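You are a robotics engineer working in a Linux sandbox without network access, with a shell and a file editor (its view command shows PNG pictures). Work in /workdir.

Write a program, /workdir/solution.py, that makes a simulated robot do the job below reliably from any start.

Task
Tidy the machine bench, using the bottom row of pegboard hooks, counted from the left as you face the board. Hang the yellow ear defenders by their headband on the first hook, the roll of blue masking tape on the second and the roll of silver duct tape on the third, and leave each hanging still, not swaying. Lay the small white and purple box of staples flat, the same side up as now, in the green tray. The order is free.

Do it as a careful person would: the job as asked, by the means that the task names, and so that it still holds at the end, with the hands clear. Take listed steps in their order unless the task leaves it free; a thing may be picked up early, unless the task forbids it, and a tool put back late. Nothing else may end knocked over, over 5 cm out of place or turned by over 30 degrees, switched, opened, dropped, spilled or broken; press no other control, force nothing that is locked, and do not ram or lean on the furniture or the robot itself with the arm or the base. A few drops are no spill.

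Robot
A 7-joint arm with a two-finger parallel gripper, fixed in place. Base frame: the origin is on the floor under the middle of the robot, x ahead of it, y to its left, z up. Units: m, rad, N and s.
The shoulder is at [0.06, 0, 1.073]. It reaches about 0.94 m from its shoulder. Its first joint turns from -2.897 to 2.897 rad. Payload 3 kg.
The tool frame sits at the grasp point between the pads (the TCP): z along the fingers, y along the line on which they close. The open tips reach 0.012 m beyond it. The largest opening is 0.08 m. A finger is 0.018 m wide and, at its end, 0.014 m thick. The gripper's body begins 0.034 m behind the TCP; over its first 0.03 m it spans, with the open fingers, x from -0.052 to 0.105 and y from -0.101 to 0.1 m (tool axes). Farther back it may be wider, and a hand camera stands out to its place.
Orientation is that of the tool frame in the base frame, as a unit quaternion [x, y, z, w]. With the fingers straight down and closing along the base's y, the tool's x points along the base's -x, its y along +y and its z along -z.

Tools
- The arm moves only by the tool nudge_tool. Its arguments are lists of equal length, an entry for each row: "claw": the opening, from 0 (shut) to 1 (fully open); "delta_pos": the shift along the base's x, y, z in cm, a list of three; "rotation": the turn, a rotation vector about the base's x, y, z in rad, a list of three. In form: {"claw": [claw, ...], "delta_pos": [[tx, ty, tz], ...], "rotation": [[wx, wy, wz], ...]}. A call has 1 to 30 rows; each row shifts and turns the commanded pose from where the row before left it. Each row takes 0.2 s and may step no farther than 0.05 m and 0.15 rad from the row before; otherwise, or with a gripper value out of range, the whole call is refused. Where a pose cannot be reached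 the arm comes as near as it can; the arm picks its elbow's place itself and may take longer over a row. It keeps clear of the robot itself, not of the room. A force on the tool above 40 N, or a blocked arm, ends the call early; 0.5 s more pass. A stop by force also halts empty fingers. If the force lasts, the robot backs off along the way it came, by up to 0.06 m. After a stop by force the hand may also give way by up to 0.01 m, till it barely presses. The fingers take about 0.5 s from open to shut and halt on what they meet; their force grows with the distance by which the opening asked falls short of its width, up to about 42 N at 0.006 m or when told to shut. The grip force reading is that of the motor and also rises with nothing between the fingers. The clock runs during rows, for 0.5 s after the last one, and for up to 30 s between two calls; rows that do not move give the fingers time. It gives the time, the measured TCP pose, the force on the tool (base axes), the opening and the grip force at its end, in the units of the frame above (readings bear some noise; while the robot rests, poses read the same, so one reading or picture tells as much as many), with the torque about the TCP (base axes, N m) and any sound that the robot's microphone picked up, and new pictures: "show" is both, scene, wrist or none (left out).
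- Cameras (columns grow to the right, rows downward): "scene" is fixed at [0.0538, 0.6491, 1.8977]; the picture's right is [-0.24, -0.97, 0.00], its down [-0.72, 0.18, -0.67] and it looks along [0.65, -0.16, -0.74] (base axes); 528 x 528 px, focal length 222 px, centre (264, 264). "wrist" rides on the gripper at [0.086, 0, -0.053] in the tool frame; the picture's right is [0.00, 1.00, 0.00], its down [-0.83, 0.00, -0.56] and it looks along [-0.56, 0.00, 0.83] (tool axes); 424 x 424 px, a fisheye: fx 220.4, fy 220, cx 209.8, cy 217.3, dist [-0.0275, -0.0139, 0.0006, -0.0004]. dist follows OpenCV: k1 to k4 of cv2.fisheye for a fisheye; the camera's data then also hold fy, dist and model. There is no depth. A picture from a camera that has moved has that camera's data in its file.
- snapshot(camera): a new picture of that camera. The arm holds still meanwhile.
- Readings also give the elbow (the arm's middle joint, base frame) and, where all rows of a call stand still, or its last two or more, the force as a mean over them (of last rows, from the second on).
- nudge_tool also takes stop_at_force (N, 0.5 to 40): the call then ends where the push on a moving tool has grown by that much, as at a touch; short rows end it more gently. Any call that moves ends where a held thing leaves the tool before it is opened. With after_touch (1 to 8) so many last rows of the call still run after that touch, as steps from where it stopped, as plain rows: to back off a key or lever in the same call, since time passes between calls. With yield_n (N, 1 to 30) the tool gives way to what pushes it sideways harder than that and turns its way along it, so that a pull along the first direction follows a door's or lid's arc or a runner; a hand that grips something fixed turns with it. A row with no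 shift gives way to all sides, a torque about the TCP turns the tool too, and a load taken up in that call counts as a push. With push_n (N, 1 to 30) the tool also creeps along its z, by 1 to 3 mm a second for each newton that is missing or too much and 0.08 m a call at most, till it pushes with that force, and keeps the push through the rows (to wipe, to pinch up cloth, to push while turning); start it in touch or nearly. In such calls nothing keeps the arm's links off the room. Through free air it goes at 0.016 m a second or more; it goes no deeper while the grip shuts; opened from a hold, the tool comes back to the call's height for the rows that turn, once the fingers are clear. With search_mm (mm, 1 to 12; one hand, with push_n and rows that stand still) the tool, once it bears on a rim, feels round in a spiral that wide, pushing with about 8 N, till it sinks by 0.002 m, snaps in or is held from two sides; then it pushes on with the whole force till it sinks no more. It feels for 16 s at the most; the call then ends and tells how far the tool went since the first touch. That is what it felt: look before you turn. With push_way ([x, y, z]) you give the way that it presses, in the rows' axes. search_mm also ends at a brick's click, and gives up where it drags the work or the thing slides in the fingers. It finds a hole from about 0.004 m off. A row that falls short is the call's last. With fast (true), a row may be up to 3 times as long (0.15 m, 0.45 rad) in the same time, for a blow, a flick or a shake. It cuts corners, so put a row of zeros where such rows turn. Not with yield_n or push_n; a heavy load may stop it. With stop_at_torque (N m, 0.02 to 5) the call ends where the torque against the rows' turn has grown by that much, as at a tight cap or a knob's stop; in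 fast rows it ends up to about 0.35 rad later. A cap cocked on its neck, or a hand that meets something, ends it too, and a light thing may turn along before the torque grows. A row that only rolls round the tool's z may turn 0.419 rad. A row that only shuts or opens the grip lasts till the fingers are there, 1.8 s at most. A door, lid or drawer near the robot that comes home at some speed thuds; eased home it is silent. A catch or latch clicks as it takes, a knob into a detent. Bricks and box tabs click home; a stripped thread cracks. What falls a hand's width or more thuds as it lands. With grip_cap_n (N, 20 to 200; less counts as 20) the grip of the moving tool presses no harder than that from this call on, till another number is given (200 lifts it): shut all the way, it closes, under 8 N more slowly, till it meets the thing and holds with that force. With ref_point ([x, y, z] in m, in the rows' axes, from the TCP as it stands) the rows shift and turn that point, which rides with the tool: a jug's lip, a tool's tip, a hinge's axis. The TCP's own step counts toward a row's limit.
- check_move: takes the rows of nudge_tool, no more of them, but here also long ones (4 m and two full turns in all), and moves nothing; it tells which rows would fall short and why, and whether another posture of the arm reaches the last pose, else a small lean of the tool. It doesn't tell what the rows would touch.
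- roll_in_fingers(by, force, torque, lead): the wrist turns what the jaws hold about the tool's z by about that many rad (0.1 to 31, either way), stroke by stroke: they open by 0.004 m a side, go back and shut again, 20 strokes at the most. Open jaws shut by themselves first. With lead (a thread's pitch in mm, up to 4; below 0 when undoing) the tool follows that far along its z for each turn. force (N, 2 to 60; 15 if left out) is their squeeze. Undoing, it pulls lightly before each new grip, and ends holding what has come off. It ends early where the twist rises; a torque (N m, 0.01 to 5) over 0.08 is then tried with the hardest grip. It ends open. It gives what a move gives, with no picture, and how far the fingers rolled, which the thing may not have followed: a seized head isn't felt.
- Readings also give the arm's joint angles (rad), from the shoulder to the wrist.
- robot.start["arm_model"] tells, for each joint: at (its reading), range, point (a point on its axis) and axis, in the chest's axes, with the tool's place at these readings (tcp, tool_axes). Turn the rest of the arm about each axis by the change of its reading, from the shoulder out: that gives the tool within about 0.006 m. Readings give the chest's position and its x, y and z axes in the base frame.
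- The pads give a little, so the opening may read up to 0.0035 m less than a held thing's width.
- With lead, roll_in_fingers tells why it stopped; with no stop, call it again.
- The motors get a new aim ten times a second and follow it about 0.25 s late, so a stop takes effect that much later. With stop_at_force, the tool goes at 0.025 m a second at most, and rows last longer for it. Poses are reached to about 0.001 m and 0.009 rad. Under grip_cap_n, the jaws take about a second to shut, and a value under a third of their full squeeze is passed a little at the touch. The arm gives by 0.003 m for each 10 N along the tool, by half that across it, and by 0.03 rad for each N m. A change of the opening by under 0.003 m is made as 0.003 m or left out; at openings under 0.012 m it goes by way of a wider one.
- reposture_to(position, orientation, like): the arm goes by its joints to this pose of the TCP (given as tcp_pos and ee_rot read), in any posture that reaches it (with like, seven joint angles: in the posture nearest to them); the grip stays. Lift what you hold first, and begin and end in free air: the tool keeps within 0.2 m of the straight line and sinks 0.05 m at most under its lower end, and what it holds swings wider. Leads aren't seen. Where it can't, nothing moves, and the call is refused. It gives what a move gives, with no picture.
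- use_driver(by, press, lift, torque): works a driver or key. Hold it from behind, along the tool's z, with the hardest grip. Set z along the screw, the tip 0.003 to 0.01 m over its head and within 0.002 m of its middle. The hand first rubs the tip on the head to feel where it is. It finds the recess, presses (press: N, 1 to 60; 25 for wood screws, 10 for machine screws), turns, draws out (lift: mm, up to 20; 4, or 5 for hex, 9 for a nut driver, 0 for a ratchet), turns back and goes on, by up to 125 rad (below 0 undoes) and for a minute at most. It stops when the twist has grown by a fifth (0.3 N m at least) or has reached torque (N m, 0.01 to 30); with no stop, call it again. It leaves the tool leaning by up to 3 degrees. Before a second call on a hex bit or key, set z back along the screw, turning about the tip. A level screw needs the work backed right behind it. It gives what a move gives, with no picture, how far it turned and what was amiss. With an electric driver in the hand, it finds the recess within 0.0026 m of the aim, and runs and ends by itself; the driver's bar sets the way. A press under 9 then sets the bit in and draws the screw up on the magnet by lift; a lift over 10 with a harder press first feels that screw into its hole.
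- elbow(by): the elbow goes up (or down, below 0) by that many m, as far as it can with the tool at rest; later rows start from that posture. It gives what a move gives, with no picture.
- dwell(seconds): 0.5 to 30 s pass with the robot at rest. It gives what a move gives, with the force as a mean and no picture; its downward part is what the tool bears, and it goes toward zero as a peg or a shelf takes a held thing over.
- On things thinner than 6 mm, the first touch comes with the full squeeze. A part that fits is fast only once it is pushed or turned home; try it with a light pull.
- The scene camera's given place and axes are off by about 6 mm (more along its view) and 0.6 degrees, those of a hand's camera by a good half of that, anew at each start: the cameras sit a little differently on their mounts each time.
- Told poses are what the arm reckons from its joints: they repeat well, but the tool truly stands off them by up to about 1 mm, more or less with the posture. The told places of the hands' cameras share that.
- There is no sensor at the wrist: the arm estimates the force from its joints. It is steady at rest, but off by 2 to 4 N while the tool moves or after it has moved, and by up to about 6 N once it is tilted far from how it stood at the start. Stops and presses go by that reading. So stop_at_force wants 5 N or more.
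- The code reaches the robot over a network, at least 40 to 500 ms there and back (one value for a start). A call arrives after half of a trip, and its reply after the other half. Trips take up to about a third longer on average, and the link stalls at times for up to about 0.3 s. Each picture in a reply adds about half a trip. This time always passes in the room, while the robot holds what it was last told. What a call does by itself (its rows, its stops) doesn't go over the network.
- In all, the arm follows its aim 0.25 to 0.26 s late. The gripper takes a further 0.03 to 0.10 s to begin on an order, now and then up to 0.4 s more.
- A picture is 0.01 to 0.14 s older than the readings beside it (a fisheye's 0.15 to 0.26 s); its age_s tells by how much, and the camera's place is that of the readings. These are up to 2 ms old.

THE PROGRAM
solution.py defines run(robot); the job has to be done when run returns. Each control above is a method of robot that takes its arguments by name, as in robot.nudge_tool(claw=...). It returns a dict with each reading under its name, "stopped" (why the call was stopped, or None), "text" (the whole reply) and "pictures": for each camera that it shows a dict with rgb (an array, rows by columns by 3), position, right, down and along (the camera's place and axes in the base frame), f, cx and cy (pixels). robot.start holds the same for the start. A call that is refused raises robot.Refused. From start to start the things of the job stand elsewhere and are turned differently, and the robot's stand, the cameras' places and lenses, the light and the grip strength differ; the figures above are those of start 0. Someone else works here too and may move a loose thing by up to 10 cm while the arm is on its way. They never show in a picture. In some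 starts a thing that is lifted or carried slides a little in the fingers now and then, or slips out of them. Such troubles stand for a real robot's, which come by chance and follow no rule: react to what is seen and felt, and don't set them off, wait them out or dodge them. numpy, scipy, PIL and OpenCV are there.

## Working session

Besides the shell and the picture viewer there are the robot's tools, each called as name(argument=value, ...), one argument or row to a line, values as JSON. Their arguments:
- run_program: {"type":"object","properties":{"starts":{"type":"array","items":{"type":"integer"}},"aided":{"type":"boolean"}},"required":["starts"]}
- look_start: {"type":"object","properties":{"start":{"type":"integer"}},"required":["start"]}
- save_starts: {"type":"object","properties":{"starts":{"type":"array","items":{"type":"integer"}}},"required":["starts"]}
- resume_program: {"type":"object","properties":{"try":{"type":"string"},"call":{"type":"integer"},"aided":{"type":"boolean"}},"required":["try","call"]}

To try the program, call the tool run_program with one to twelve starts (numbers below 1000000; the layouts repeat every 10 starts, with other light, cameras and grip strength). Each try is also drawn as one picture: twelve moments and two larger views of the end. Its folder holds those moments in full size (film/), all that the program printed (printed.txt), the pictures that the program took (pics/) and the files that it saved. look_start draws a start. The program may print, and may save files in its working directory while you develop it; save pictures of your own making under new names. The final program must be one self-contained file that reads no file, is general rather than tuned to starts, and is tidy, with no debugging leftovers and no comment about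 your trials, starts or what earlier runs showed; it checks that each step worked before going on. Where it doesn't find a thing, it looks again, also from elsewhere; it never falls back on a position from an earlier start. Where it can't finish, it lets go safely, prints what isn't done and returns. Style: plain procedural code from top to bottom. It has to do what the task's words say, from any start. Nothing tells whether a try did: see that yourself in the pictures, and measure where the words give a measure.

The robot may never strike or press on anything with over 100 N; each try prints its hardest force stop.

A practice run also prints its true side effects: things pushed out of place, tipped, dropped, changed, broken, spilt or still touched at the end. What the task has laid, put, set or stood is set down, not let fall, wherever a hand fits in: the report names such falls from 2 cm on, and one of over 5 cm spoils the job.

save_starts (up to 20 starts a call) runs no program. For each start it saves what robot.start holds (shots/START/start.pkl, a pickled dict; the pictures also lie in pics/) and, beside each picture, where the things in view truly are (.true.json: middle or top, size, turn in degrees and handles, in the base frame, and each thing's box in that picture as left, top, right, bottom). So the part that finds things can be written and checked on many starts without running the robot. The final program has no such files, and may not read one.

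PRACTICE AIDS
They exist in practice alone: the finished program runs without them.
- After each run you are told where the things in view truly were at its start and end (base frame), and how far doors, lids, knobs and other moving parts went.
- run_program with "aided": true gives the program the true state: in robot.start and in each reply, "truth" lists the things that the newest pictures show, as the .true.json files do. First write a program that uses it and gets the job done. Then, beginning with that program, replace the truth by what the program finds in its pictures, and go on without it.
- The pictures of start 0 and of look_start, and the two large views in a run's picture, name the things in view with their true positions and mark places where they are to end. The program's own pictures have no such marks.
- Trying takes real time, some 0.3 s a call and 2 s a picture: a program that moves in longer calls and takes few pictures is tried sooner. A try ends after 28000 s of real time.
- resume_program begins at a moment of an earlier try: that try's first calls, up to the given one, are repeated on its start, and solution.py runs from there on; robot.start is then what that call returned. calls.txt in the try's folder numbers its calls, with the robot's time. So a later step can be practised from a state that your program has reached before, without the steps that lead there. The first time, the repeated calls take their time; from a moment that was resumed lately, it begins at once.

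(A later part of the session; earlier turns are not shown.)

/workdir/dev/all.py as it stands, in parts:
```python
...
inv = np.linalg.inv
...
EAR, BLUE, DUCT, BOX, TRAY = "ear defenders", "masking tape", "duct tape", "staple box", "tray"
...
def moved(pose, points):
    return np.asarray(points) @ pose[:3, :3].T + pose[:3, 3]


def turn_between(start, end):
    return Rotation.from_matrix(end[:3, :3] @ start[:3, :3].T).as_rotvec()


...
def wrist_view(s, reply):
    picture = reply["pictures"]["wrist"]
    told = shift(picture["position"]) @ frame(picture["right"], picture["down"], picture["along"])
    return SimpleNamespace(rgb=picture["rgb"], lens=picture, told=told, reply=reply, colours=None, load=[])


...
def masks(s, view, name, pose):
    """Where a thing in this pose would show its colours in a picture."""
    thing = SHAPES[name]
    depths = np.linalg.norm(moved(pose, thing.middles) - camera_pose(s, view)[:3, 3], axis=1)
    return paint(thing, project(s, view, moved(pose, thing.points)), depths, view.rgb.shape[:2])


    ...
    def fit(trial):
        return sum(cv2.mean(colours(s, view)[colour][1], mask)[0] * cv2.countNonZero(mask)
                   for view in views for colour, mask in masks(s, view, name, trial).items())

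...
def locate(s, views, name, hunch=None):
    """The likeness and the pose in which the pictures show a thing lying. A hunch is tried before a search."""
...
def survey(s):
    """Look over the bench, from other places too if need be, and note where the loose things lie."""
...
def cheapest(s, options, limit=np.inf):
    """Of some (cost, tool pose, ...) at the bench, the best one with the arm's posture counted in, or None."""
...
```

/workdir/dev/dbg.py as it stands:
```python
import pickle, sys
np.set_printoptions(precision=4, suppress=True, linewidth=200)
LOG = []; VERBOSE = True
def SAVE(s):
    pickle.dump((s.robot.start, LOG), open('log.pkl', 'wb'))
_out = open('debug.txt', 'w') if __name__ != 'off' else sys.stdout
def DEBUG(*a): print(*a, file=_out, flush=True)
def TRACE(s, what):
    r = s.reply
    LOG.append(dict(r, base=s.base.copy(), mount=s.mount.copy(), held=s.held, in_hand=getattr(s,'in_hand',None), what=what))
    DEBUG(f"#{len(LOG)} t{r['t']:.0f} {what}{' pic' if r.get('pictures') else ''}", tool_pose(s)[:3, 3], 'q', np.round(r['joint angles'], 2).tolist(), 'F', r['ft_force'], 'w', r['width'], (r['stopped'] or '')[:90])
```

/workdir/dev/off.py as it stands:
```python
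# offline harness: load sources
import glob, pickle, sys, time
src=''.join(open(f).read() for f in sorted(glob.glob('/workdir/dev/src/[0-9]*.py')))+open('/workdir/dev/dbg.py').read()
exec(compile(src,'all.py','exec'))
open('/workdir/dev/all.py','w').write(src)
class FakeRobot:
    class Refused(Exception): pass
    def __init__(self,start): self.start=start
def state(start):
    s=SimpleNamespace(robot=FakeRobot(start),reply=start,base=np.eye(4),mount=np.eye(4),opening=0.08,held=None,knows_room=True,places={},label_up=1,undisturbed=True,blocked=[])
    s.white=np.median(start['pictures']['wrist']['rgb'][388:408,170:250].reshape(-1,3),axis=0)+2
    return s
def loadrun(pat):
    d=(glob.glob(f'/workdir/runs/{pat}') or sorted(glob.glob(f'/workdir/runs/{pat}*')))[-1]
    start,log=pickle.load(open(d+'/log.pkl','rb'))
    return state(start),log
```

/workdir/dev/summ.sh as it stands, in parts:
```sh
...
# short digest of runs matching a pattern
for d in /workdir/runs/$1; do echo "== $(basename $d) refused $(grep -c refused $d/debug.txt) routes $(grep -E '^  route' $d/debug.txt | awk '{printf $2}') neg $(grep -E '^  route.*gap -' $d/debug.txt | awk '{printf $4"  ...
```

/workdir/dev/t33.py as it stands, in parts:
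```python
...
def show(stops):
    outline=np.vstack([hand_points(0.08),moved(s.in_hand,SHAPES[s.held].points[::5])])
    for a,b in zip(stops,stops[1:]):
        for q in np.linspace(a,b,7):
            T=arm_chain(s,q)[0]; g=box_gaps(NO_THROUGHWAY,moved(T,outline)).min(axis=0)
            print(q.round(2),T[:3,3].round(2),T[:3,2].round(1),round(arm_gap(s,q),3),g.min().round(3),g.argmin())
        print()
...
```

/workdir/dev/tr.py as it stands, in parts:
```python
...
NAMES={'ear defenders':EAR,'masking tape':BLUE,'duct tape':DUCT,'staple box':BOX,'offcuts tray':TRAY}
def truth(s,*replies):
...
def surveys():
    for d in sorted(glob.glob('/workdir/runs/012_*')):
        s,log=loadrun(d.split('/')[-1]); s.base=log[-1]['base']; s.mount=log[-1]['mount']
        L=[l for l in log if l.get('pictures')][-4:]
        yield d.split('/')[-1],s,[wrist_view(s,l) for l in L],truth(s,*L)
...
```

run_program(
  starts=[0,1,2,3,4,5],
  aided=true,
)

```text
start 0: the program ran to its end; ended at 441 s after 176 calls; force stops 0; side effects: none; picture: runs/018_start0/film.png
truly, at the start (base frame, m): ear defenders middle [0.629, 0.322, 0.921], turned 141.0 degrees; bottom left pegboard hook top [0.36, 0.81, 1.503], turned -45.0 degrees; masking tape middle [0.383, 0.39, 0.892], turned 108.0 degrees; bottom second pegboard hook top [0.551, 0.642, 1.502], turned -45.0 degrees; duct tape middle [0.351, 0.17, 0.904], turned 33.0 degrees; bottom third pegboard hook top [0.701, 0.468, 1.503], turned -45.0 degrees; staple box middle [0.499, 0.197, 0.892], turned 133.0 degrees; offcuts tray inside top [0.573, -0.021, 0.928], turned 135.0 degrees; borer quill middle [0.746, 0.011, 1.114], slid to -0.0 (shut 0.0, open 0.05); borer spindle middle [0.746, 0.011,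 1.018], turned to 0.0 degrees (shut 0.0, open 360.0); offcuts tray middle [0.573, -0.021, 0.96], turned 135.0 degrees; masking tape middle [0.899, 0.307, 1.465], turned 124.0 degrees; putty jar middle [0.624, 0.535, 1.335], turned -44.0 degrees
truly, at the end (base frame, m): ear defenders middle [0.35, 0.807, 1.418], turned -47.0 degrees; bottom left pegboard hook top [0.36, 0.81, 1.503], turned -45.0 degrees; masking tape middle [0.551, 0.642, 1.465], turned -46.0 degrees; bottom second pegboard hook top [0.551, 0.642, 1.502], turned -45.0 degrees; duct tape middle [0.701, 0.468, 1.466], turned 132.0 degrees; bottom third pegboard hook top [0.701, 0.468, 1.503], turned -45.0 degrees; staple box middle [0.546, -0.027, 0.94], turned -118.0 degrees; putty jar middle [0.509, 0.649, 1.335], turned -51.0 degrees; putty jar middle [0.566, 0.592, 1.335], turned -49.0 degrees; putty jar middle [0.449, 0.708, 1.335], turned -46.0 degrees; putty jar middle [0.624, 0.535, 1.335], turned -44.0 degrees; masking tape middle [0.647, 0.558, 1.669], turned 124.0 degrees; masking tape middle [0.379, 0.829, 1.668], turned 125.0 degrees
truly, parts that move: borer quill slides from 0 (shut) to 50 (open) mm: -0 at the start, -0 to -0 on the way, -0 at the end; borer spindle turns from 0 (shut) to 360 (open) degrees: 0 at the start, 0 to 0 on the way, 0 at the end; borer switch turns from -24 (shut) to 24 (open) degrees: -24 at the start, -24 to -24 on the way, -24 at the end; borer feed lever turns from 0 (shut) to 60 (open) degrees: -0 at the start, -0 to -0 on the way, -0 at the end; nailer contact tip slides from 0 (shut) to 6 (open) mm: -0 at the start, -0 to -0 on the way, -0 at the end; nailer trigger slides from 0 (shut) to 8 (open) mm: -0 at the start, -0 to -0 on the way, -0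 at the end
All is done.

start 1: the program ran to its end; ended at 458 s after 165 calls; force stops 0; side effects: none; picture: runs/018_start1/film.png
truly, at the start (base frame, m): ear defenders middle [0.723, -0.243, 0.921], turned 35.0 degrees; bottom left pegboard hook top [0.877, 0.268, 1.503], turned -90.0 degrees; masking tape middle [0.455, -0.027, 0.892], turned -56.0 degrees; bottom second pegboard hook top [0.893, 0.014, 1.502], turned -90.0 degrees; duct tape middle [0.396, -0.196, 0.904], turned -16.0 degrees; bottom third pegboard hook top [0.877, -0.214, 1.503], turned -90.0 degrees; staple box middle [0.62, 0.027, 0.892], turned 85.0 degrees; offcuts tray inside top [0.44, -0.47, 0.928], turned 90.0 degrees; putty jar middle [0.869, -0.032, 1.335], turned -94.0 degrees; putty jar middle [0.869, -0.113, 1.335], turned -89.0 degrees; putty jar middle [0.868, 0.049, 1.335], turned -96.0 degrees; putty jar middle [0.868, 0.134, 1.335], turned -91.0 degrees
truly, at the end (base frame, m): ear defenders middle [0.869, 0.267, 1.419], turned -83.0 degrees; bottom left pegboard hook top [0.877, 0.268, 1.503], turned -90.0 degrees; masking tape middle [0.894, 0.014, 1.464], turned 88.0 degrees; bottom second pegboard hook top [0.893, 0.014, 1.502], turned -90.0 degrees; duct tape middle [0.879, -0.214, 1.466], turned 79.0 degrees; bottom third pegboard hook top [0.877, -0.214, 1.503], turned -90.0 degrees; staple box middle [0.428, -0.454, 0.94], turned 17.0 degrees; offcuts tray inside top [0.44, -0.47, 0.928], turned 90.0 degrees; putty jar middle [0.868, 0.049, 1.335], turned -96.0 degrees; putty jar middle [0.869, -0.032, 1.335], turned -94.0 degrees; putty jar middle [0.868, 0.134, 1.335], turned -91.0 degrees; putty jar middle [0.869, -0.113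, 1.335], turned -89.0 degrees; masking tape middle [0.903, -0.113, 1.669], turned 79.0 degrees; masking tape middle [0.904, 0.268, 1.668], turned 80.0 degrees
truly, parts that move: borer switch turns from -24 (shut) to 24 (open) degrees: -24 at the start, -24 to -24 on the way, -24 at the end; borer quill slides from 0 (shut) to 50 (open) mm: -0 at the start, -0 to -0 on the way, -0 at the end; borer spindle turns from 0 (shut) to 360 (open) degrees: 0 at the start, 0 to 0 on the way, 0 at the end; nailer contact tip slides from 0 (shut) to 6 (open) mm: -0 at the start, -0 to -0 on the way, -0 at the end; nailer trigger slides from 0 (shut) to 8 (open) mm: -0 at the start, -0 to -0 on the way, -0 at the end; borer feed lever turns from 0 (shut) to 60 (open) degrees: -0 at the start, -0 to -0 on the way, -0 at the end
All is done.

start 2: the program ran to its end; ended at 520 s after 204 calls; force stops 0; side effects: none; picture: runs/018_start2/film.png
truly, at the start (base frame, m): ear defenders middle [0.516, 0.332, 0.921], turned 45.0 degrees; bottom left pegboard hook top [0.324, 0.845, 1.503], turned -45.0 degrees; masking tape middle [0.233, 0.378, 0.892], turned 72.0 degrees; bottom second pegboard hook top [0.516, 0.677, 1.502], turned -45.0 degrees; duct tape middle [0.301, 0.12, 0.904], turned -157.0 degrees; bottom third pegboard hook top [0.665, 0.504, 1.503], turned -45.0 degrees; staple box middle [0.378, 0.277, 0.892], turned -13.0 degrees; offcuts tray inside top [0.537, 0.014, 0.928], turned 135.0 degrees; borer feed lever middle [0.721, -0.062, 1.324], turned to -0.0 degrees (shut 0.0, open 60.0); borer quill middle [0.711, 0.046, 1.114], slid to -0.0 (shut 0.0, open 0.05); borer spindle middle [0.711, 0.046, 1.018], turned to 0.0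 degrees (shut 0.0, open 360.0); offcuts tray middle [0.537, 0.014, 0.96], turned 135.0 degrees
truly, at the end (base frame, m): ear defenders middle [0.316, 0.842, 1.418], turned -51.0 degrees; bottom left pegboard hook top [0.324, 0.845, 1.503], turned -45.0 degrees; masking tape middle [0.515, 0.677, 1.464], turned 136.0 degrees; bottom second pegboard hook top [0.516, 0.677, 1.502], turned -45.0 degrees; duct tape middle [0.667, 0.505, 1.465], turned 140.0 degrees; bottom third pegboard hook top [0.665, 0.504, 1.503], turned -45.0 degrees; putty jar middle [0.473, 0.684, 1.335], turned -51.0 degrees; putty jar middle [0.531, 0.627, 1.335], turned -49.0 degrees; putty jar middle [0.413, 0.744, 1.335], turned -46.0 degrees; putty jar middle [0.588, 0.57, 1.335], turned -44.0 degrees; masking tape middle [0.612, 0.594, 1.669], turned 124.0 degrees; masking tape middle [0.343, 0.864, 1.668], turned 125.0 degrees
truly, parts that move: borer feed lever turns from 0 (shut) to 60 (open) degrees: -0 at the start, -0 to -0 on the way, -0 at the end; borer quill slides from 0 (shut) to 50 (open) mm: -0 at the start, -0 to -0 on the way, -0 at the end; borer spindle turns from 0 (shut) to 360 (open) degrees: 0 at the start, 0 to 0 on the way, 0 at the end; borer switch turns from -24 (shut) to 24 (open) degrees: -24 at the start, -24 to -24 on the way, -24 at the end; nailer contact tip slides from 0 (shut) to 6 (open) mm: -0 at the start, -0 to -0 on the way, -0 at the end; nailer trigger slides from 0 (shut) to 8 (open) mm: -0 at the start, -0 to -0 on the way, -0 at the end
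All is done.

start 3: the program ran to its end; ended at 682 s after 238 calls; force stops 0; side effects: none; picture: runs/018_start3/film.png
truly, at the start (base frame, m): ear defenders middle [0.59, 0.27, 0.921], turned -116.0 degrees; bottom left pegboard hook top [0.36, 0.81, 1.503], turned -45.0 degrees; masking tape middle [0.231, 0.293, 0.892], turned 16.0 degrees; bottom second pegboard hook top [0.551, 0.642, 1.502], turned -45.0 degrees; duct tape middle [0.353, 0.162, 0.904], turned -144.0 degrees; bottom third pegboard hook top [0.701, 0.468, 1.503], turned -45.0 degrees; staple box middle [0.359, 0.452, 0.892], turned -90.0 degrees; offcuts tray inside top [0.573, -0.021, 0.928], turned 135.0 degrees; borer switch middle [0.704, -0.032, 1.236], turned to -24.0 degrees (shut -24.0, open 24.0); borer feed lever middle [0.756, -0.097, 1.324], turned to -0.0 degrees (shut 0.0, open 60.0); borer quill middle [0.746, 0.011, 1.114], slid to -0.0 (shut 0.0, open 0.05); borer spindle middle [0.746, 0.011, 1.018], turned to 0.0 degrees (shut 0.0, open 360.0); offcuts tray middle [0.573, -0.021, 0.96], turned 135.0 degrees
truly, at the end (base frame, m): ear defenders middle [0.352, 0.802, 1.419], turned -38.0 degrees; bottom left pegboard hook top [0.36, 0.81, 1.503], turned -45.0 degrees; masking tape middle [0.552, 0.643, 1.464], turned 138.0 degrees; bottom second pegboard hook top [0.551, 0.642, 1.502], turned -45.0 degrees; duct tape middle [0.701, 0.468, 1.465], turned -50.0 degrees; bottom third pegboard hook top [0.701, 0.468, 1.503], turned -45.0 degrees; staple box middle [0.551, -0.018, 0.94], turned 62.0 degrees; offcuts tray inside top [0.573, -0.021, 0.928], turned 135.0 degrees; putty jar middle [0.509, 0.649, 1.335], turned -51.0 degrees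; putty jar middle [0.566, 0.592, 1.335], turned -49.0 degrees; putty jar middle [0.449, 0.708, 1.335], turned -46.0 degrees; putty jar middle [0.624, 0.535, 1.335], turned -44.0 degrees; masking tape middle [0.647, 0.558, 1.669], turned 124.0 degrees; masking tape middle [0.379, 0.829, 1.668], turned 125.0 degrees
truly, parts that move: borer switch turns from -24 (shut) to 24 (open) degrees: -24 at the start, -24 to -24 on the way, -24 at the end; borer feed lever turns from 0 (shut) to 60 (open) degrees: -0 at the start, -0 to -0 on the way, -0 at the end; borer quill slides from 0 (shut) to 50 (open) mm: -0 at the start, -0 to -0 on the way, -0 at the end; borer spindle turns from 0 (shut) to 360 (open) degrees: 0 at the start, 0 to 0 on the way, 0 at the end; nailer contact tip slides from 0 (shut) to 6 (open) mm: -0 at the start, -0 to -0 on the way, -0 at the end; nailer trigger slides from 0 (shut) to 8 (open) mm: -0 at the start, -0 to -0 on the way, -0 at the end
Trouble: the hand met something on its way to the ear defenders.
All is done.

start 4: the program ran to its end; ended at 411 s after 163 calls; force stops 0; side effects: none; picture: runs/018_start4/film.png
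truly, at the start (base frame, m): ear defenders middle [0.661, -0.095, 0.921], turned 82.0 degrees; bottom left pegboard hook top [0.827, 0.418, 1.503], turned -90.0 degrees; masking tape middle [0.331, 0.151, 0.892], turned 11.0 degrees; bottom second pegboard hook top [0.843, 0.164, 1.502], turned -90.0 degrees; duct tape middle [0.414, -0.065, 0.904], turned 55.0 degrees; bottom third pegboard hook top [0.827, -0.064, 1.503], turned -90.0 degrees; staple box middle [0.8, 0.073, 0.892], turned 170.0 degrees; offcuts tray inside top [0.39, -0.32, 0.928], turned 90.0 degrees; putty jar middle [0.819, 0.037, 1.335], turned -89.0 degrees; putty jar middle [0.819, 0.118, 1.335], turned -94.0 degrees; putty jar middle [0.818, 0.199, 1.335], turned -96.0 degrees; putty jar middle [0.818, 0.284, 1.335], turned -91.0 degrees
truly, at the end (base frame, m): ear defenders middle [0.82, 0.422, 1.418], turned -95.0 degrees; bottom left pegboard hook top [0.827, 0.418, 1.503], turned -90.0 degrees; masking tape middle [0.845, 0.164, 1.465], turned 91.0 degrees; bottom second pegboard hook top [0.843, 0.164, 1.502], turned -90.0 degrees; duct tape middle [0.827, -0.064, 1.465], turned 90.0 degrees; bottom third pegboard hook top [0.827, -0.064, 1.503], turned -90.0 degrees; staple box middle [0.415, -0.303, 0.94], turned -180.0 degrees; offcuts tray inside top [0.39, -0.32, 0.928], turned 90.0 degrees; putty jar middle [0.818, 0.199, 1.335], turned -96.0 degrees; putty jar middle [0.819, 0.118, 1.335], turned -94.0 degrees; putty jar middle [0.818, 0.284, 1.335], turned -91.0 degrees; putty jar middle [0.819, 0.037, 1.335], turned -89.0 degrees; masking tape middle [0.853, 0.037, 1.669], turned 79.0 degrees; masking tape middle [0.854, 0.418, 1.668], turned 80.0 degrees
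truly, parts that move: borer quill slides from 0 (shut) to 50 (open) mm: -0 at the start, -0 to -0 on the way, -0 at the end; borer spindle turns from 0 (shut) to 360 (open) degrees: 0 at the start, 0 to 0 on the way, 0 at the end; nailer contact tip slides from 0 (shut) to 6 (open) mm: -0 at the start, -0 to -0 on the way, -0 at the end; nailer trigger slides from 0 (shut) to 8 (open) mm: -0 at the start, -0 to -0 on the way, -0 at the end; borer feed lever turns from 0 (shut) to 60 (open) degrees: -0 at the start, -0 to -0 on the way, -0 at the end
All is done.

start 5: the program ran to its end; ended at 680 s after 236 calls; force stops 0; side effects: none; picture: runs/018_start5/film.png
truly, at the start (base frame, m): ear defenders middle [0.613, 0.433, 0.921], turned -12.0 degrees; bottom left pegboard hook top [0.36, 0.81, 1.503], turned -45.0 degrees; masking tape middle [0.205, 0.288, 0.892], turned -9.0 degrees; bottom second pegboard hook top [0.551, 0.642, 1.502], turned -45.0 degrees; duct tape middle [0.371, 0.199, 0.904], turned 39.0 degrees; bottom third pegboard hook top [0.701, 0.468, 1.503], turned -45.0 degrees; staple box middle [0.375, 0.445, 0.892], turned -37.0 degrees; offcuts tray inside top [0.573, -0.021, 0.928], turned 135.0 degrees; borer switch middle [0.704, -0.032, 1.236], turned to -24.0 degrees (shut -24.0, open 24.0); borer feed lever middle [0.756, -0.097, 1.324], turned to -0.0 degrees (shut 0.0, open 60.0); borer quill middle [0.746, 0.011, 1.114], slid to -0.0 (shut 0.0, open 0.05); borer spindle middle [0.746, 0.011, 1.018], turned to 0.0 degrees (shut 0.0, open 360.0); offcuts tray middle [0.573, -0.021, 0.96], turned 135.0 degrees
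truly, at the end (base frame, m): ear defenders middle [0.368, 0.813, 1.418], turned 125.0 degrees; bottom left pegboard hook top [0.36, 0.81, 1.503], turned -45.0 degrees; masking tape middle [0.552, 0.643, 1.464], turned 134.0 degrees; bottom second pegboard hook top [0.551, 0.642, 1.502], turned -45.0 degrees; duct tape middle [0.701, 0.469, 1.466], turned -29.0 degrees; bottom third pegboard hook top [0.701, 0.468, 1.503], turned -45.0 degrees; staple box middle [0.56, -0.008, 0.94], turned -118.0 degrees; offcuts tray inside top [0.573, -0.021, 0.928], turned 135.0 degrees; putty jar middle [0.509, 0.649, 1.335], turned -51.0 degrees; putty jar middle [0.566, 0.592, 1.335], turned -49.0 degrees; putty jar middle [0.449, 0.708, 1.335], turned -46.0 degrees; putty jar middle [0.624, 0.535, 1.335], turned -44.0 degrees; masking tape middle [0.647, 0.558, 1.669], turned 124.0 degrees; masking tape middle [0.379, 0.829, 1.668], turned 125.0 degrees
truly, parts that move: borer switch turns from -24 (shut) to 24 (open) degrees: -24 at the start, -24 to -24 on the way, -24 at the end; borer feed lever turns from 0 (shut) to 60 (open) degrees: -0 at the start, -0 to -0 on the way, -0 at the end; borer quill slides from 0 (shut) to 50 (open) mm: -0 at the start, -0 to -0 on the way, -0 at the end; borer spindle turns from 0 (shut) to 360 (open) degrees: 0 at the start, 0 to 0 on the way, 0 at the end; nailer contact tip slides from 0 (shut) to 6 (open) mm: -0 at the start, -0 to -0 on the way, -0 at the end; nailer trigger slides from 0 (shut) to 8 (open) mm: -0 at the start, -0 to -0 on the way, -0 at the end
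All is done.
```

```bash
cd /workdir/dev; cat > story.py <<'E'
# per run: the events, with true poses at each survey
from tr import *
import re
for d in sorted(glob.glob('/workdir/runs/'+sys.argv[1])):
    print('==',d.split('/')[-1])
    s,log=loadrun(d.split('/')[-1]); s.base=log[-1]['base']; n=0; last={}
    for line in open(d+'/debug.txt'):
        m=re.match(r'#(\d+)',line)
        if m:
            n=int(m[1])
            for t in log[n-1].get('truth',[]) if log[n-1].get('pictures') else []:
                if t['name'] in NAMES and 'centre' in t and t['centre'][2]<1.0 and NAMES[t['name']] not in (TRAY,log[n-1]['held']):
                    c=moved(s.base,t['centre']); key=(t['tilt'],*c.round(2))
                    o=last.get(t['name'])
                    if o is not None and (abs(o[0]-key[0])>5 or np.abs(np.subtract(o[1:],key[1:])).max()>0.015): print('    true',n,t['name'],c.round(3),'tilt',t['tilt'])
                    last[t['name']]=key
            if 'passed its limit' in line: print('  ',line.strip()[:200])
        elif re.search('SCATTERED|TROUBLE|DONE|scatter trouble|cheapest.*array\(\[.*\]\)\)\)$|survey.*: (np.float\d+\()?0\.[0-5]',line) : print('  ',n,re.sub(r'np.float\d+|array','',line.strip())[:170])
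E
python3 story.py '018_*' 2>&1 | cut -c1-190
```

```text
/workdir/dev/story.py:18: SyntaxWarning: invalid escape sequence '\('
  elif re.search('SCATTERED|TROUBLE|DONE|scatter trouble|cheapest.*array\(\[.*\]\)\)\)$|survey.*: (np.float\d+\()?0\.[0-5]',line) : print('  ',n,re.sub(r'np.float\d+|array','',line.strip())[
== 018_start0
   30 scatter trouble there is no clear way for the arm
   57 SCATTERED staple box [-0.3207 -0.5563  1.0695]
    true 60 staple box [-0.284 -0.523  0.892] tilt 0
   98 DONE ear defenders
   119 DONE duct tape
   143 DONE masking tape
    true 163 staple box [-0.511 -0.798  0.94 ] tilt 0
   163 DONE staple box
== 018_start1
   31 scatter trouble there is no clear way for the arm
   53 scatter trouble there is no clear way for the arm
   98 DONE ear defenders
   119 DONE duct tape
   140 DONE masking tape
    true 158 staple box [-0.501 -0.797  0.94 ] tilt 0
   158 DONE staple box
== 018_start2
   30 scatter trouble there is no clear way for the arm
   55 SCATTERED staple box [-0.3943 -0.4505  1.0912]
    true 58 staple box [-0.435 -0.416  0.91 ] tilt 20
   125 DONE ear defenders
   146 DONE duct tape
    true 158 staple box [-0.433 -0.421  0.892] tilt 0
   167 DONE masking tape
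    true 192 staple box [-0.499 -0.796  0.94 ] tilt 0
   192 DONE staple box
== 018_start3
   31 scatter trouble there is no clear way for the arm
    true 49 staple box [-0.371 -0.303  0.892] tilt 0
   62 SCATTERED staple box [-0.341  -0.3779  1.0624]
    true 65 staple box [-0.409 -0.327  0.9  ] tilt 90
   86 TROUBLE the hand met something on its way to the ear defenders
   118 DONE ear defenders
   139 DONE duct tape
   160 DONE masking tape
    true 179 staple box [-0.399 -0.43   0.93 ] tilt 90
    true 202 staple box [-0.331 -0.5    0.892] tilt 0
    true 227 staple box [-0.501 -0.795  0.94 ] tilt 0
   227 DONE staple box
== 018_start4
   32 SCATTERED ear defenders [-0.2956 -0.5251  1.0933]
    true 35 ear defenders [-0.141 -0.598  0.921] tilt 0
   49 scatter trouble there is no clear way for the arm
   95 DONE ear defenders
   116 DONE duct tape
   137 DONE masking tape
    true 156 staple box [-0.462 -0.796  0.94 ] tilt 0
   156 DONE staple box
== 018_start5
   35 SCATTERED ear defenders [-0.1414 -0.5201  1.09  ]
    true 38 ear defenders [-0.087 -0.694  0.916] tilt 174
   54 SCATTERED staple box [-0.3871 -0.336   1.0733]
    true 57 staple box [-0.344 -0.327  0.9  ] tilt 90
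   72 cheapest 22.56 ('tool x', ([-0.9394,  0.    , -0.3429]), 'z', ([ 0.3429,  0.    , -0.9394]), 'at', ([-0.0552, -0.7122,  0.9593]), (0, ([-0.0421,  0.1016,  0.    ])))
    true 82 ear defenders [-0.099 -0.619  0.905] tilt 160
   110 DONE ear defenders
    true 115 duct tape [-0.467 -0.586  0.904] tilt 0
   117 cheapest 23.07 ('tool x', ([-1.,  0.,  0.]), 'z', ([ 0.,  0., -1.]), 'at', ([-0.496, -0.178,  0.98 ]), (0, ([-0.11,  0.  ,  0.  ])))
   141 DONE duct tape
   162 DONE masking tape
    true 182 staple box [-0.474 -0.43   0.93 ] tilt 90
    true 205 staple box [-0.471 -0.43   0.892] tilt 0
    true 230 staple box [-0.486 -0.794  0.94 ] tilt 0
   230 DONE staple box
```

```bash
cd /workdir/dev; sed -i "s/elif re.search('SCAT/elif re.search(r'SCAT/" story.py; awk '/^#110 /,/^#127 /' ../runs/018_start5/debug.txt | sed 's/np.float[0-9]*//g; s/array//g; s/ q \[[^]]*\]//' | cut -c1-200; echo; awk '/^#69 /,/^#88 /' ../runs/018_start3/debug.txt | sed 's/np.float[0-9]*//g; s/array//g; s/ q \[[^]]*\]//' | cut -c1-200
```

```text
#110 t312 nudge pic [-0.2203 -0.1108  1.4018] F [0.7, 0.2, 1.7] w 0.0651 
  hanging ear defenders 0.63 [ 0.007  -0.0015  0.0005] [-0.0182  0.0495 -0.0757]
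DONE ear defenders
  cheapest 0.36 ('tool x', ([-0.8323,  0.4805,  0.2764]), 'z', ([-0.2393,  0.1382, -0.9611]), 'at', ([-0.4486, -0.4736,  0.921 ]), (0.042499999999999996, None))
  route 0 gap 0.012
#111 t336 reposture [0.64, -0.33, -0.01, 2.38, 0.1, 1.35, 0.34] [-0.4488 -0.4739  1.0712] F [3.3, 1.5, 1.9] w 0.0651 
#112 t337 nudge [-0.4487 -0.4739  1.0713] F [3.5, 1.6, 1.7] w 0.0418 
#113 t338 nudge pic [-0.4487 -0.4739  1.0713] F [3.5, 1.5, 1.8] w 0.0418 
  settle duct tape [-0.4725 -0.5146  0.904 ] z [0. 0. 1.] 0.0 0.89
#114 t343 nudge [-0.4358 -0.4804  0.9732] F [1.8, 0.9, 2.6] w 0.0418 
#115 t344 nudge pic [-0.4358 -0.4806  0.9733] F [1.8, 0.8, 2.6] w 0.0418 
  settle duct tape [-0.4665 -0.4917  0.904 ] z [0. 0. 1.] 0.0 0.05
  settle duct tape [-0.3041 -0.3074  0.904 ] z [ 0.13 -0.23  0.96] 0.02 0.64
#116 t346 nudge [-0.449  -0.4734  1.0713] F [1.1, 0.4, 1.1] w 0.0418 
#117 t347 nudge pic [-0.4489 -0.4734  1.0709] F [1.3, 0.4, 1.3] w 0.0418 
  settle duct tape [-0.3056 -0.3134  0.904 ] z [ 0.2  -0.17  0.96] 0.03 0.55
  settle duct tape [-0.3072 -0.3134  0.9085] z [ 0.16 -0.18  0.97] 0.01 0.48
  settle duct tape [-0.542  -0.178   0.9375] z [ 1.   -0.05  0.  ] 1.52 0.77
  cheapest 14 None
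  cheapest 23.07 ('tool x', ([-1.,  0.,  0.]), 'z', ([ 0.,  0., -1.]), 'at', ([-0.496, -0.178,  0.98 ]), (0, ([-0.11,  0.  ,  0.  ])))
  route 0 gap 0.012
#118 t357 reposture [1.41, -0.42, 0.02, 2.35, 0.01, 1.21, 0.64] [-0.4964 -0.1777  1.1305] F [0.8, -0.4, -0.2] w 0.0418 
#119 t358 nudge [-0.4962 -0.1781  1.1305] F [0.8, -0.4, -0.1] w 0.0 
#120 t359 nudge pic [-0.4962 -0.1781  1.1305] F [0.8, -0.4, -0.2] w 0.0 
  settle duct tape [-0.5491 -0.172   0.9375] z [ 0.95 -0.32  0.  ] 1.25 0.08
  settle duct tape [-0.468  -0.5895  0.904 ] z [0. 0. 1.] 0.0 0.91
  cheapest 0.62 ('tool x', ([-0.9611,  0.    ,  0.2764]), 'z', ([-0.2764,  0.    , -0.9611]), 'at', ([-0.468 , -0.5417,  0.921 ]), (0.042499999999999996, None))
  route 0 gap 0.012
#121 t375 reposture [0.51, -0.34, 0.02, 2.39, -0.06, 1.36, -0.23] [-0.4684 -0.5416  1.0709] F [1.1, 1.3, 1.5] w 0.0 
#122 t377 nudge [-0.4684 -0.5415  1.0709] F [1.1, 1.3, 1.6] w 0.0425 
#123 t377 nudge pic [-0.4684 -0.5415  1.0709] F [1.2, 1.2, 1.5] w 0.0425 
  settle duct tape [-0.4665 -0.5857  0.904 ] z [0. 0. 1.] -0.0 0.91
#124 t382 nudge [-0.4506 -0.538   0.9744] F [2.1, -0.4, 3.1] w 0.0425 
#125 t383 nudge pic [-0.4508 -0.538   0.9746] F [2.1, -0.5, 3.1] w 0.0425 
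  settle duct tape [-0.4669 -0.5857  0.904 ] z [0. 0. 1.] -0.0 0.89
#126 t386 nudge [-0.467  -0.5376  0.9205] F [0.6, 0.3, 1.0] w 0.0425 
#127 t388 nudge [-0.4671 -0.5374  0.9207] F [1.8, 0.4, 1.3] w 0.0192 

#69 t190 nudge pic [-0.275  -0.2698  1.1698] F [1.5, -2.6, 1.9] w 0.0799 
  route 0 gap 0.013
#70 t193 reposture [0.65, 0.21, -0.02, 1.49, -0.04, 1.71, -0.15] [-0.2744 -0.5289  1.1699] F [-1.1, 0.1, 1.0] w 0.0799 
#71 t194 nudge pic [-0.2752 -0.5303  1.1697] F [-1.7, 0.9, 1.4] w 0.0799 
  settle ear defenders [-0.2874 -0.5807  0.9215] z [ 0.08 -0.18  0.98] -2.72 0.7
  settle ear defenders [-0.2889 -0.5786  0.9215] z [-0.08  0.18  0.98] 0.41 0.5
  settle duct tape [-0.5136 -0.527   0.904 ] z [0. 0. 1.] 0.0 0.89
  settle masking tape [-0.506  -0.3476  0.8925] z [0. 0. 1.] -0.0 0.88
  settle staple box [-0.4107 -0.3247  0.9   ] z [0.74 0.67 0.  ] 2.31 0.9
  settle staple box [-0.407  -0.324   0.8925] z [0. 0. 1.] 2.27 0.72
  label -0.67
  settle tray [-0.4867 -0.8166  0.96  ] z [0. 0. 1.] 0.0 0.95
  survey {'ear defenders': (0.7), 'duct tape': (0.89), 'masking tape': (0.88), 'staple box': (0.9), 'tray': (0.95)}
#72 t205 nudge [-0.2752 -0.5303  1.1696] F [-1.7, 0.9, 1.4] w 0.0799 
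  route 0 gap 0.026
#73 t208 reposture [0.5, -0.34, 0.01, 2.14, -0.08, 1.61, -0.28] [-0.4604 -0.5602  1.1704] F [0.7, -0.6, -0.8] w 0.0799 
#74 t208 nudge pic [-0.46   -0.5599  1.17  ] F [0.5, -1.0, -0.2] w 0.0799 
  route 0 gap 0.11
#75 t211 reposture [1.08, -0.33, 0.0, 2.13, 0.08, 1.61, 0.29] [-0.4604 -0.2996  1.1699] F [2.6, -0.2, 0.7] w 0.0799 
#76 t212 nudge pic [-0.4602 -0.3004  1.1697] F [2.3, -0.3, 1.1] w 0.0799 
  route 0 gap 0.025
#77 t214 reposture [1.02, 0.27, 0.03, 1.43, 0.06, 1.72, 0.27] [-0.2747 -0.2703  1.1702] F [0.5, -1.4, 0.8] w 0.0799 
#78 t215 nudge pic [-0.275  -0.2703  1.1703] F [0.2, -1.3, 1.2] w 0.0799 
  route 0 gap 0.013
#79 t217 reposture [0.65, 0.21, -0.02, 1.49, -0.04, 1.71, -0.15] [-0.2752 -0.5307  1.1697] F [0.8, -0.8, 2.1] w 0.0799 
#80 t218 nudge pic [-0.2752 -0.5303  1.1699] F [1.1, -0.6, 2.7] w 0.0799 
  settle ear defenders [-0.287  -0.5807  0.9215] z [ 0.08 -0.18  0.98] -2.72 0.73
  settle ear defenders [-0.2885 -0.5782  0.9215] z [-0.08  0.18  0.98] 0.41 0.52
  settle duct tape [-0.5132 -0.5274  0.904 ] z [0. 0. 1.] -0.0 0.88
  settle masking tape [-0.506  -0.348   0.8925] z [0. 0. 1.] -0.0 0.89
  settle staple box [-0.41  -0.325  0.9  ] z [0.74 0.67 0.  ] 2.31 0.9
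  settle staple box [-0.4081 -0.3225  0.8925] z [0. 0. 1.] 2.29 0.73
  label -0.66
  settle tray [-0.4864 -0.817   0.96  ] z [0. 0. 1.] 0.0 0.95
  survey {'ear defenders': (0.73), 'duct tape': (0.88), 'masking tape': (0.89), 'staple box': (0.9), 'tray': (0.95)}
  cheapest 0.86 ('tool x', ([ 0.4029, -0.8934, -0.1987]), 'z', ([-0.0817,  0.1811, -0.9801]), 'at', ([-0.243 , -0.5859,  0.9332]), (0.062, None))
  route 0 gap 0.017
#81 t234 reposture [0.5, 0.26, -0.01, 1.67, 0.16, 1.34, -2.34] [-0.243  -0.5862  1.0838] F [0.4, -0.6, 1.1] w 0.0799 
#82 t236 nudge [-0.243  -0.5862  1.0837] F [-0.3, -0.9, 1.0] w 0.0618 
#83 t237 nudge pic [-0.243  -0.5862  1.0838] F [-0.3, -1.1, 0.9] w 0.0618 
  settle ear defenders [-0.287  -0.5815  0.9215] z [ 0.08 -0.18  0.98] -2.72 0.71
#84 t242 nudge [-0.2387 -0.5963  0.9864] F [1.5, -1.2, 0.1] w 0.0618 
#85 t243 nudge pic [-0.2386 -0.5962  0.9867] F [1.4, -1.2, 0.1] w 0.0618 
  settle ear defenders [-0.2877 -0.5826  0.9215] z [ 0.09 -0.18  0.98] -2.69 0.67
#86 t247 nudge [-0.2433 -0.587   0.9362] F [1.0, -0.6, 0.8] w 0.0618 stopped in row 3: the force on the tool changed by as much as was asked; the commanded pos
TROUBLE the hand met something on its way to the ear defenders
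#87 t250 nudge [-0.2396 -0.5962  1.0606] F [2.0, -0.1, -2.2] w 0.0618 
  route 0 gap 0.005
#88 t254 reposture [0.5, -0.34, 0.01, 2.14, -0.08, 1.61, -0.28] [-0.4603 -0.5603  1.1696] F [3.0, 0.7, 1.2] w 0.0618 
```

```bash
cd /workdir/dev; cat > show.py <<'E'
# show.py RUN name i j k ... : overlay of truth(green) and fit(red)
from tr import *
import off; off.DEBUG=lambda *a:None
s,log=loadrun(sys.argv[1]); s.base=log[-1]['base']; s.mount=log[-1]['mount']
name={'ear':EAR,'blue':BLUE,'duct':DUCT,'box':BOX,'tray':TRAY}[sys.argv[2]]; ims=[]
for i in map(int,sys.argv[3:]):
    l=log[i-1]; s.reply=l; v=wrist_view(s,l); im=cv2.resize(v.rgb,None,fx=1.5,fy=1.5,interpolation=cv2.INTER_CUBIC).copy()
    T=truth(s,l).get(name); sc,P=locate(s,[v],name,T)
    print(i,round(sc,2),P is not None and P[:3,3],[ (moved(s.base,t['centre']).round(4),t['tilt'],t['yaw'],t.get('size')) for t in l.get('truth',[]) if NAMES.get(t['name'])==name and t.get('centre',[0,0,2])[2]<1.2], T is not None and P is not None and ((inv(T)@P)[:3,3],turn_between(T,P)))
    if P is not None:
        for m in masks(s,v,name,P).values():
            cs,_=cv2.findContours(cv2.resize(m,None,fx=1.5,fy=1.5),cv2.RETR_LIST,cv2.CHAIN_APPROX_NONE); cv2.drawContours(im,cs,-1,(255,0,0),1)
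    ims.append(im)
cv2.imwrite('z.png',np.hstack(ims)[...,::-1])
E
python3 show.py 018_start3 ear 83 85; python3 show.py 018_start3 ear 25 27 >/dev/null;  python3 show.py 018_start3 ear 83 85 >/dev/null; grep -E 'settle ear' ../runs/018_start3/debug.txt | cut -c1-120 | head -20
```

```text
83 0.72 [-0.2863 -0.5826  0.922 ] [(array([-0.2685, -0.6218,  0.922 ]), 1, -110.0, [0.126, 0.191, 0.082])] (array([-0.0004,  0.001 ,  0.0002]), array([-0.    , -0.    , -0.0125]))
85 0.68 [-0.2874 -0.5826  0.922 ] [(array([-0.2685, -0.6218,  0.922 ]), 1, -110.0, [0.126, 0.191, 0.082])] (array([0.0007, 0.0005, 0.0001]), array([-0.    , -0.    ,  0.0063]))
  settle ear defenders [-0.2842 -0.5764  0.9215] z [ 0.06 -0.19  0.98] -2.82 0.74
  settle ear defenders [-0.2852 -0.5742  0.9215] z [-0.06  0.19  0.98] 0.3 0.53
  settle ear defenders [-0.2842 -0.5782  0.9215] z [ 0.06 -0.19  0.98] -2.82 0.71
  settle ear defenders [-0.2842 -0.5782  0.9215] z [ 0.07 -0.19  0.98] -2.81 0.68
  settle ear defenders [-0.2877 -0.5807  0.9215] z [ 0.08 -0.18  0.98] -2.72 0.71
  settle ear defenders [-0.2885 -0.5779  0.9215] z [-0.08  0.18  0.98] 0.41 0.51
  settle ear defenders [-0.2874 -0.5807  0.9215] z [ 0.08 -0.18  0.98] -2.72 0.7
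  settle ear defenders [-0.2889 -0.5786  0.9215] z [-0.08  0.18  0.98] 0.41 0.5
  settle ear defenders [-0.287  -0.5807  0.9215] z [ 0.08 -0.18  0.98] -2.72 0.73
  settle ear defenders [-0.2885 -0.5782  0.9215] z [-0.08  0.18  0.98] 0.41 0.52
  settle ear defenders [-0.287  -0.5815  0.9215] z [ 0.08 -0.18  0.98] -2.72 0.71
  settle ear defenders [-0.2877 -0.5826  0.9215] z [ 0.09 -0.18  0.98] -2.69 0.67
  settle ear defenders [-0.287  -0.5811  0.9215] z [ 0.08 -0.18  0.98] -2.71 0.72
  settle ear defenders [-0.2877 -0.5781  0.9283] z [ 0.08 -0.14  0.99] -2.71 0.7
  settle ear defenders [-0.287  -0.5774  0.9283] z [ 0.08 -0.14  0.99] -2.71 0.73Traceback (most recent call last):
  File "/workdir/dev/show.py", line 7, in <module>
    l=log[i-1]; s.reply=l; v=wrist_view(s,l); im=cv2.resize(v.rgb,None,fx=1.5,fy=1.5,interpolation=cv2.INTER_CUBIC).copy()
                             ~~~~~~~~~~^^^^^
  File "all.py", line 383, in wrist_view
    picture = reply["pictures"]["wrist"]
              ~~~~~~~~~~~~~~~~~^^^^^^^^^
KeyError: 'wrist'
```

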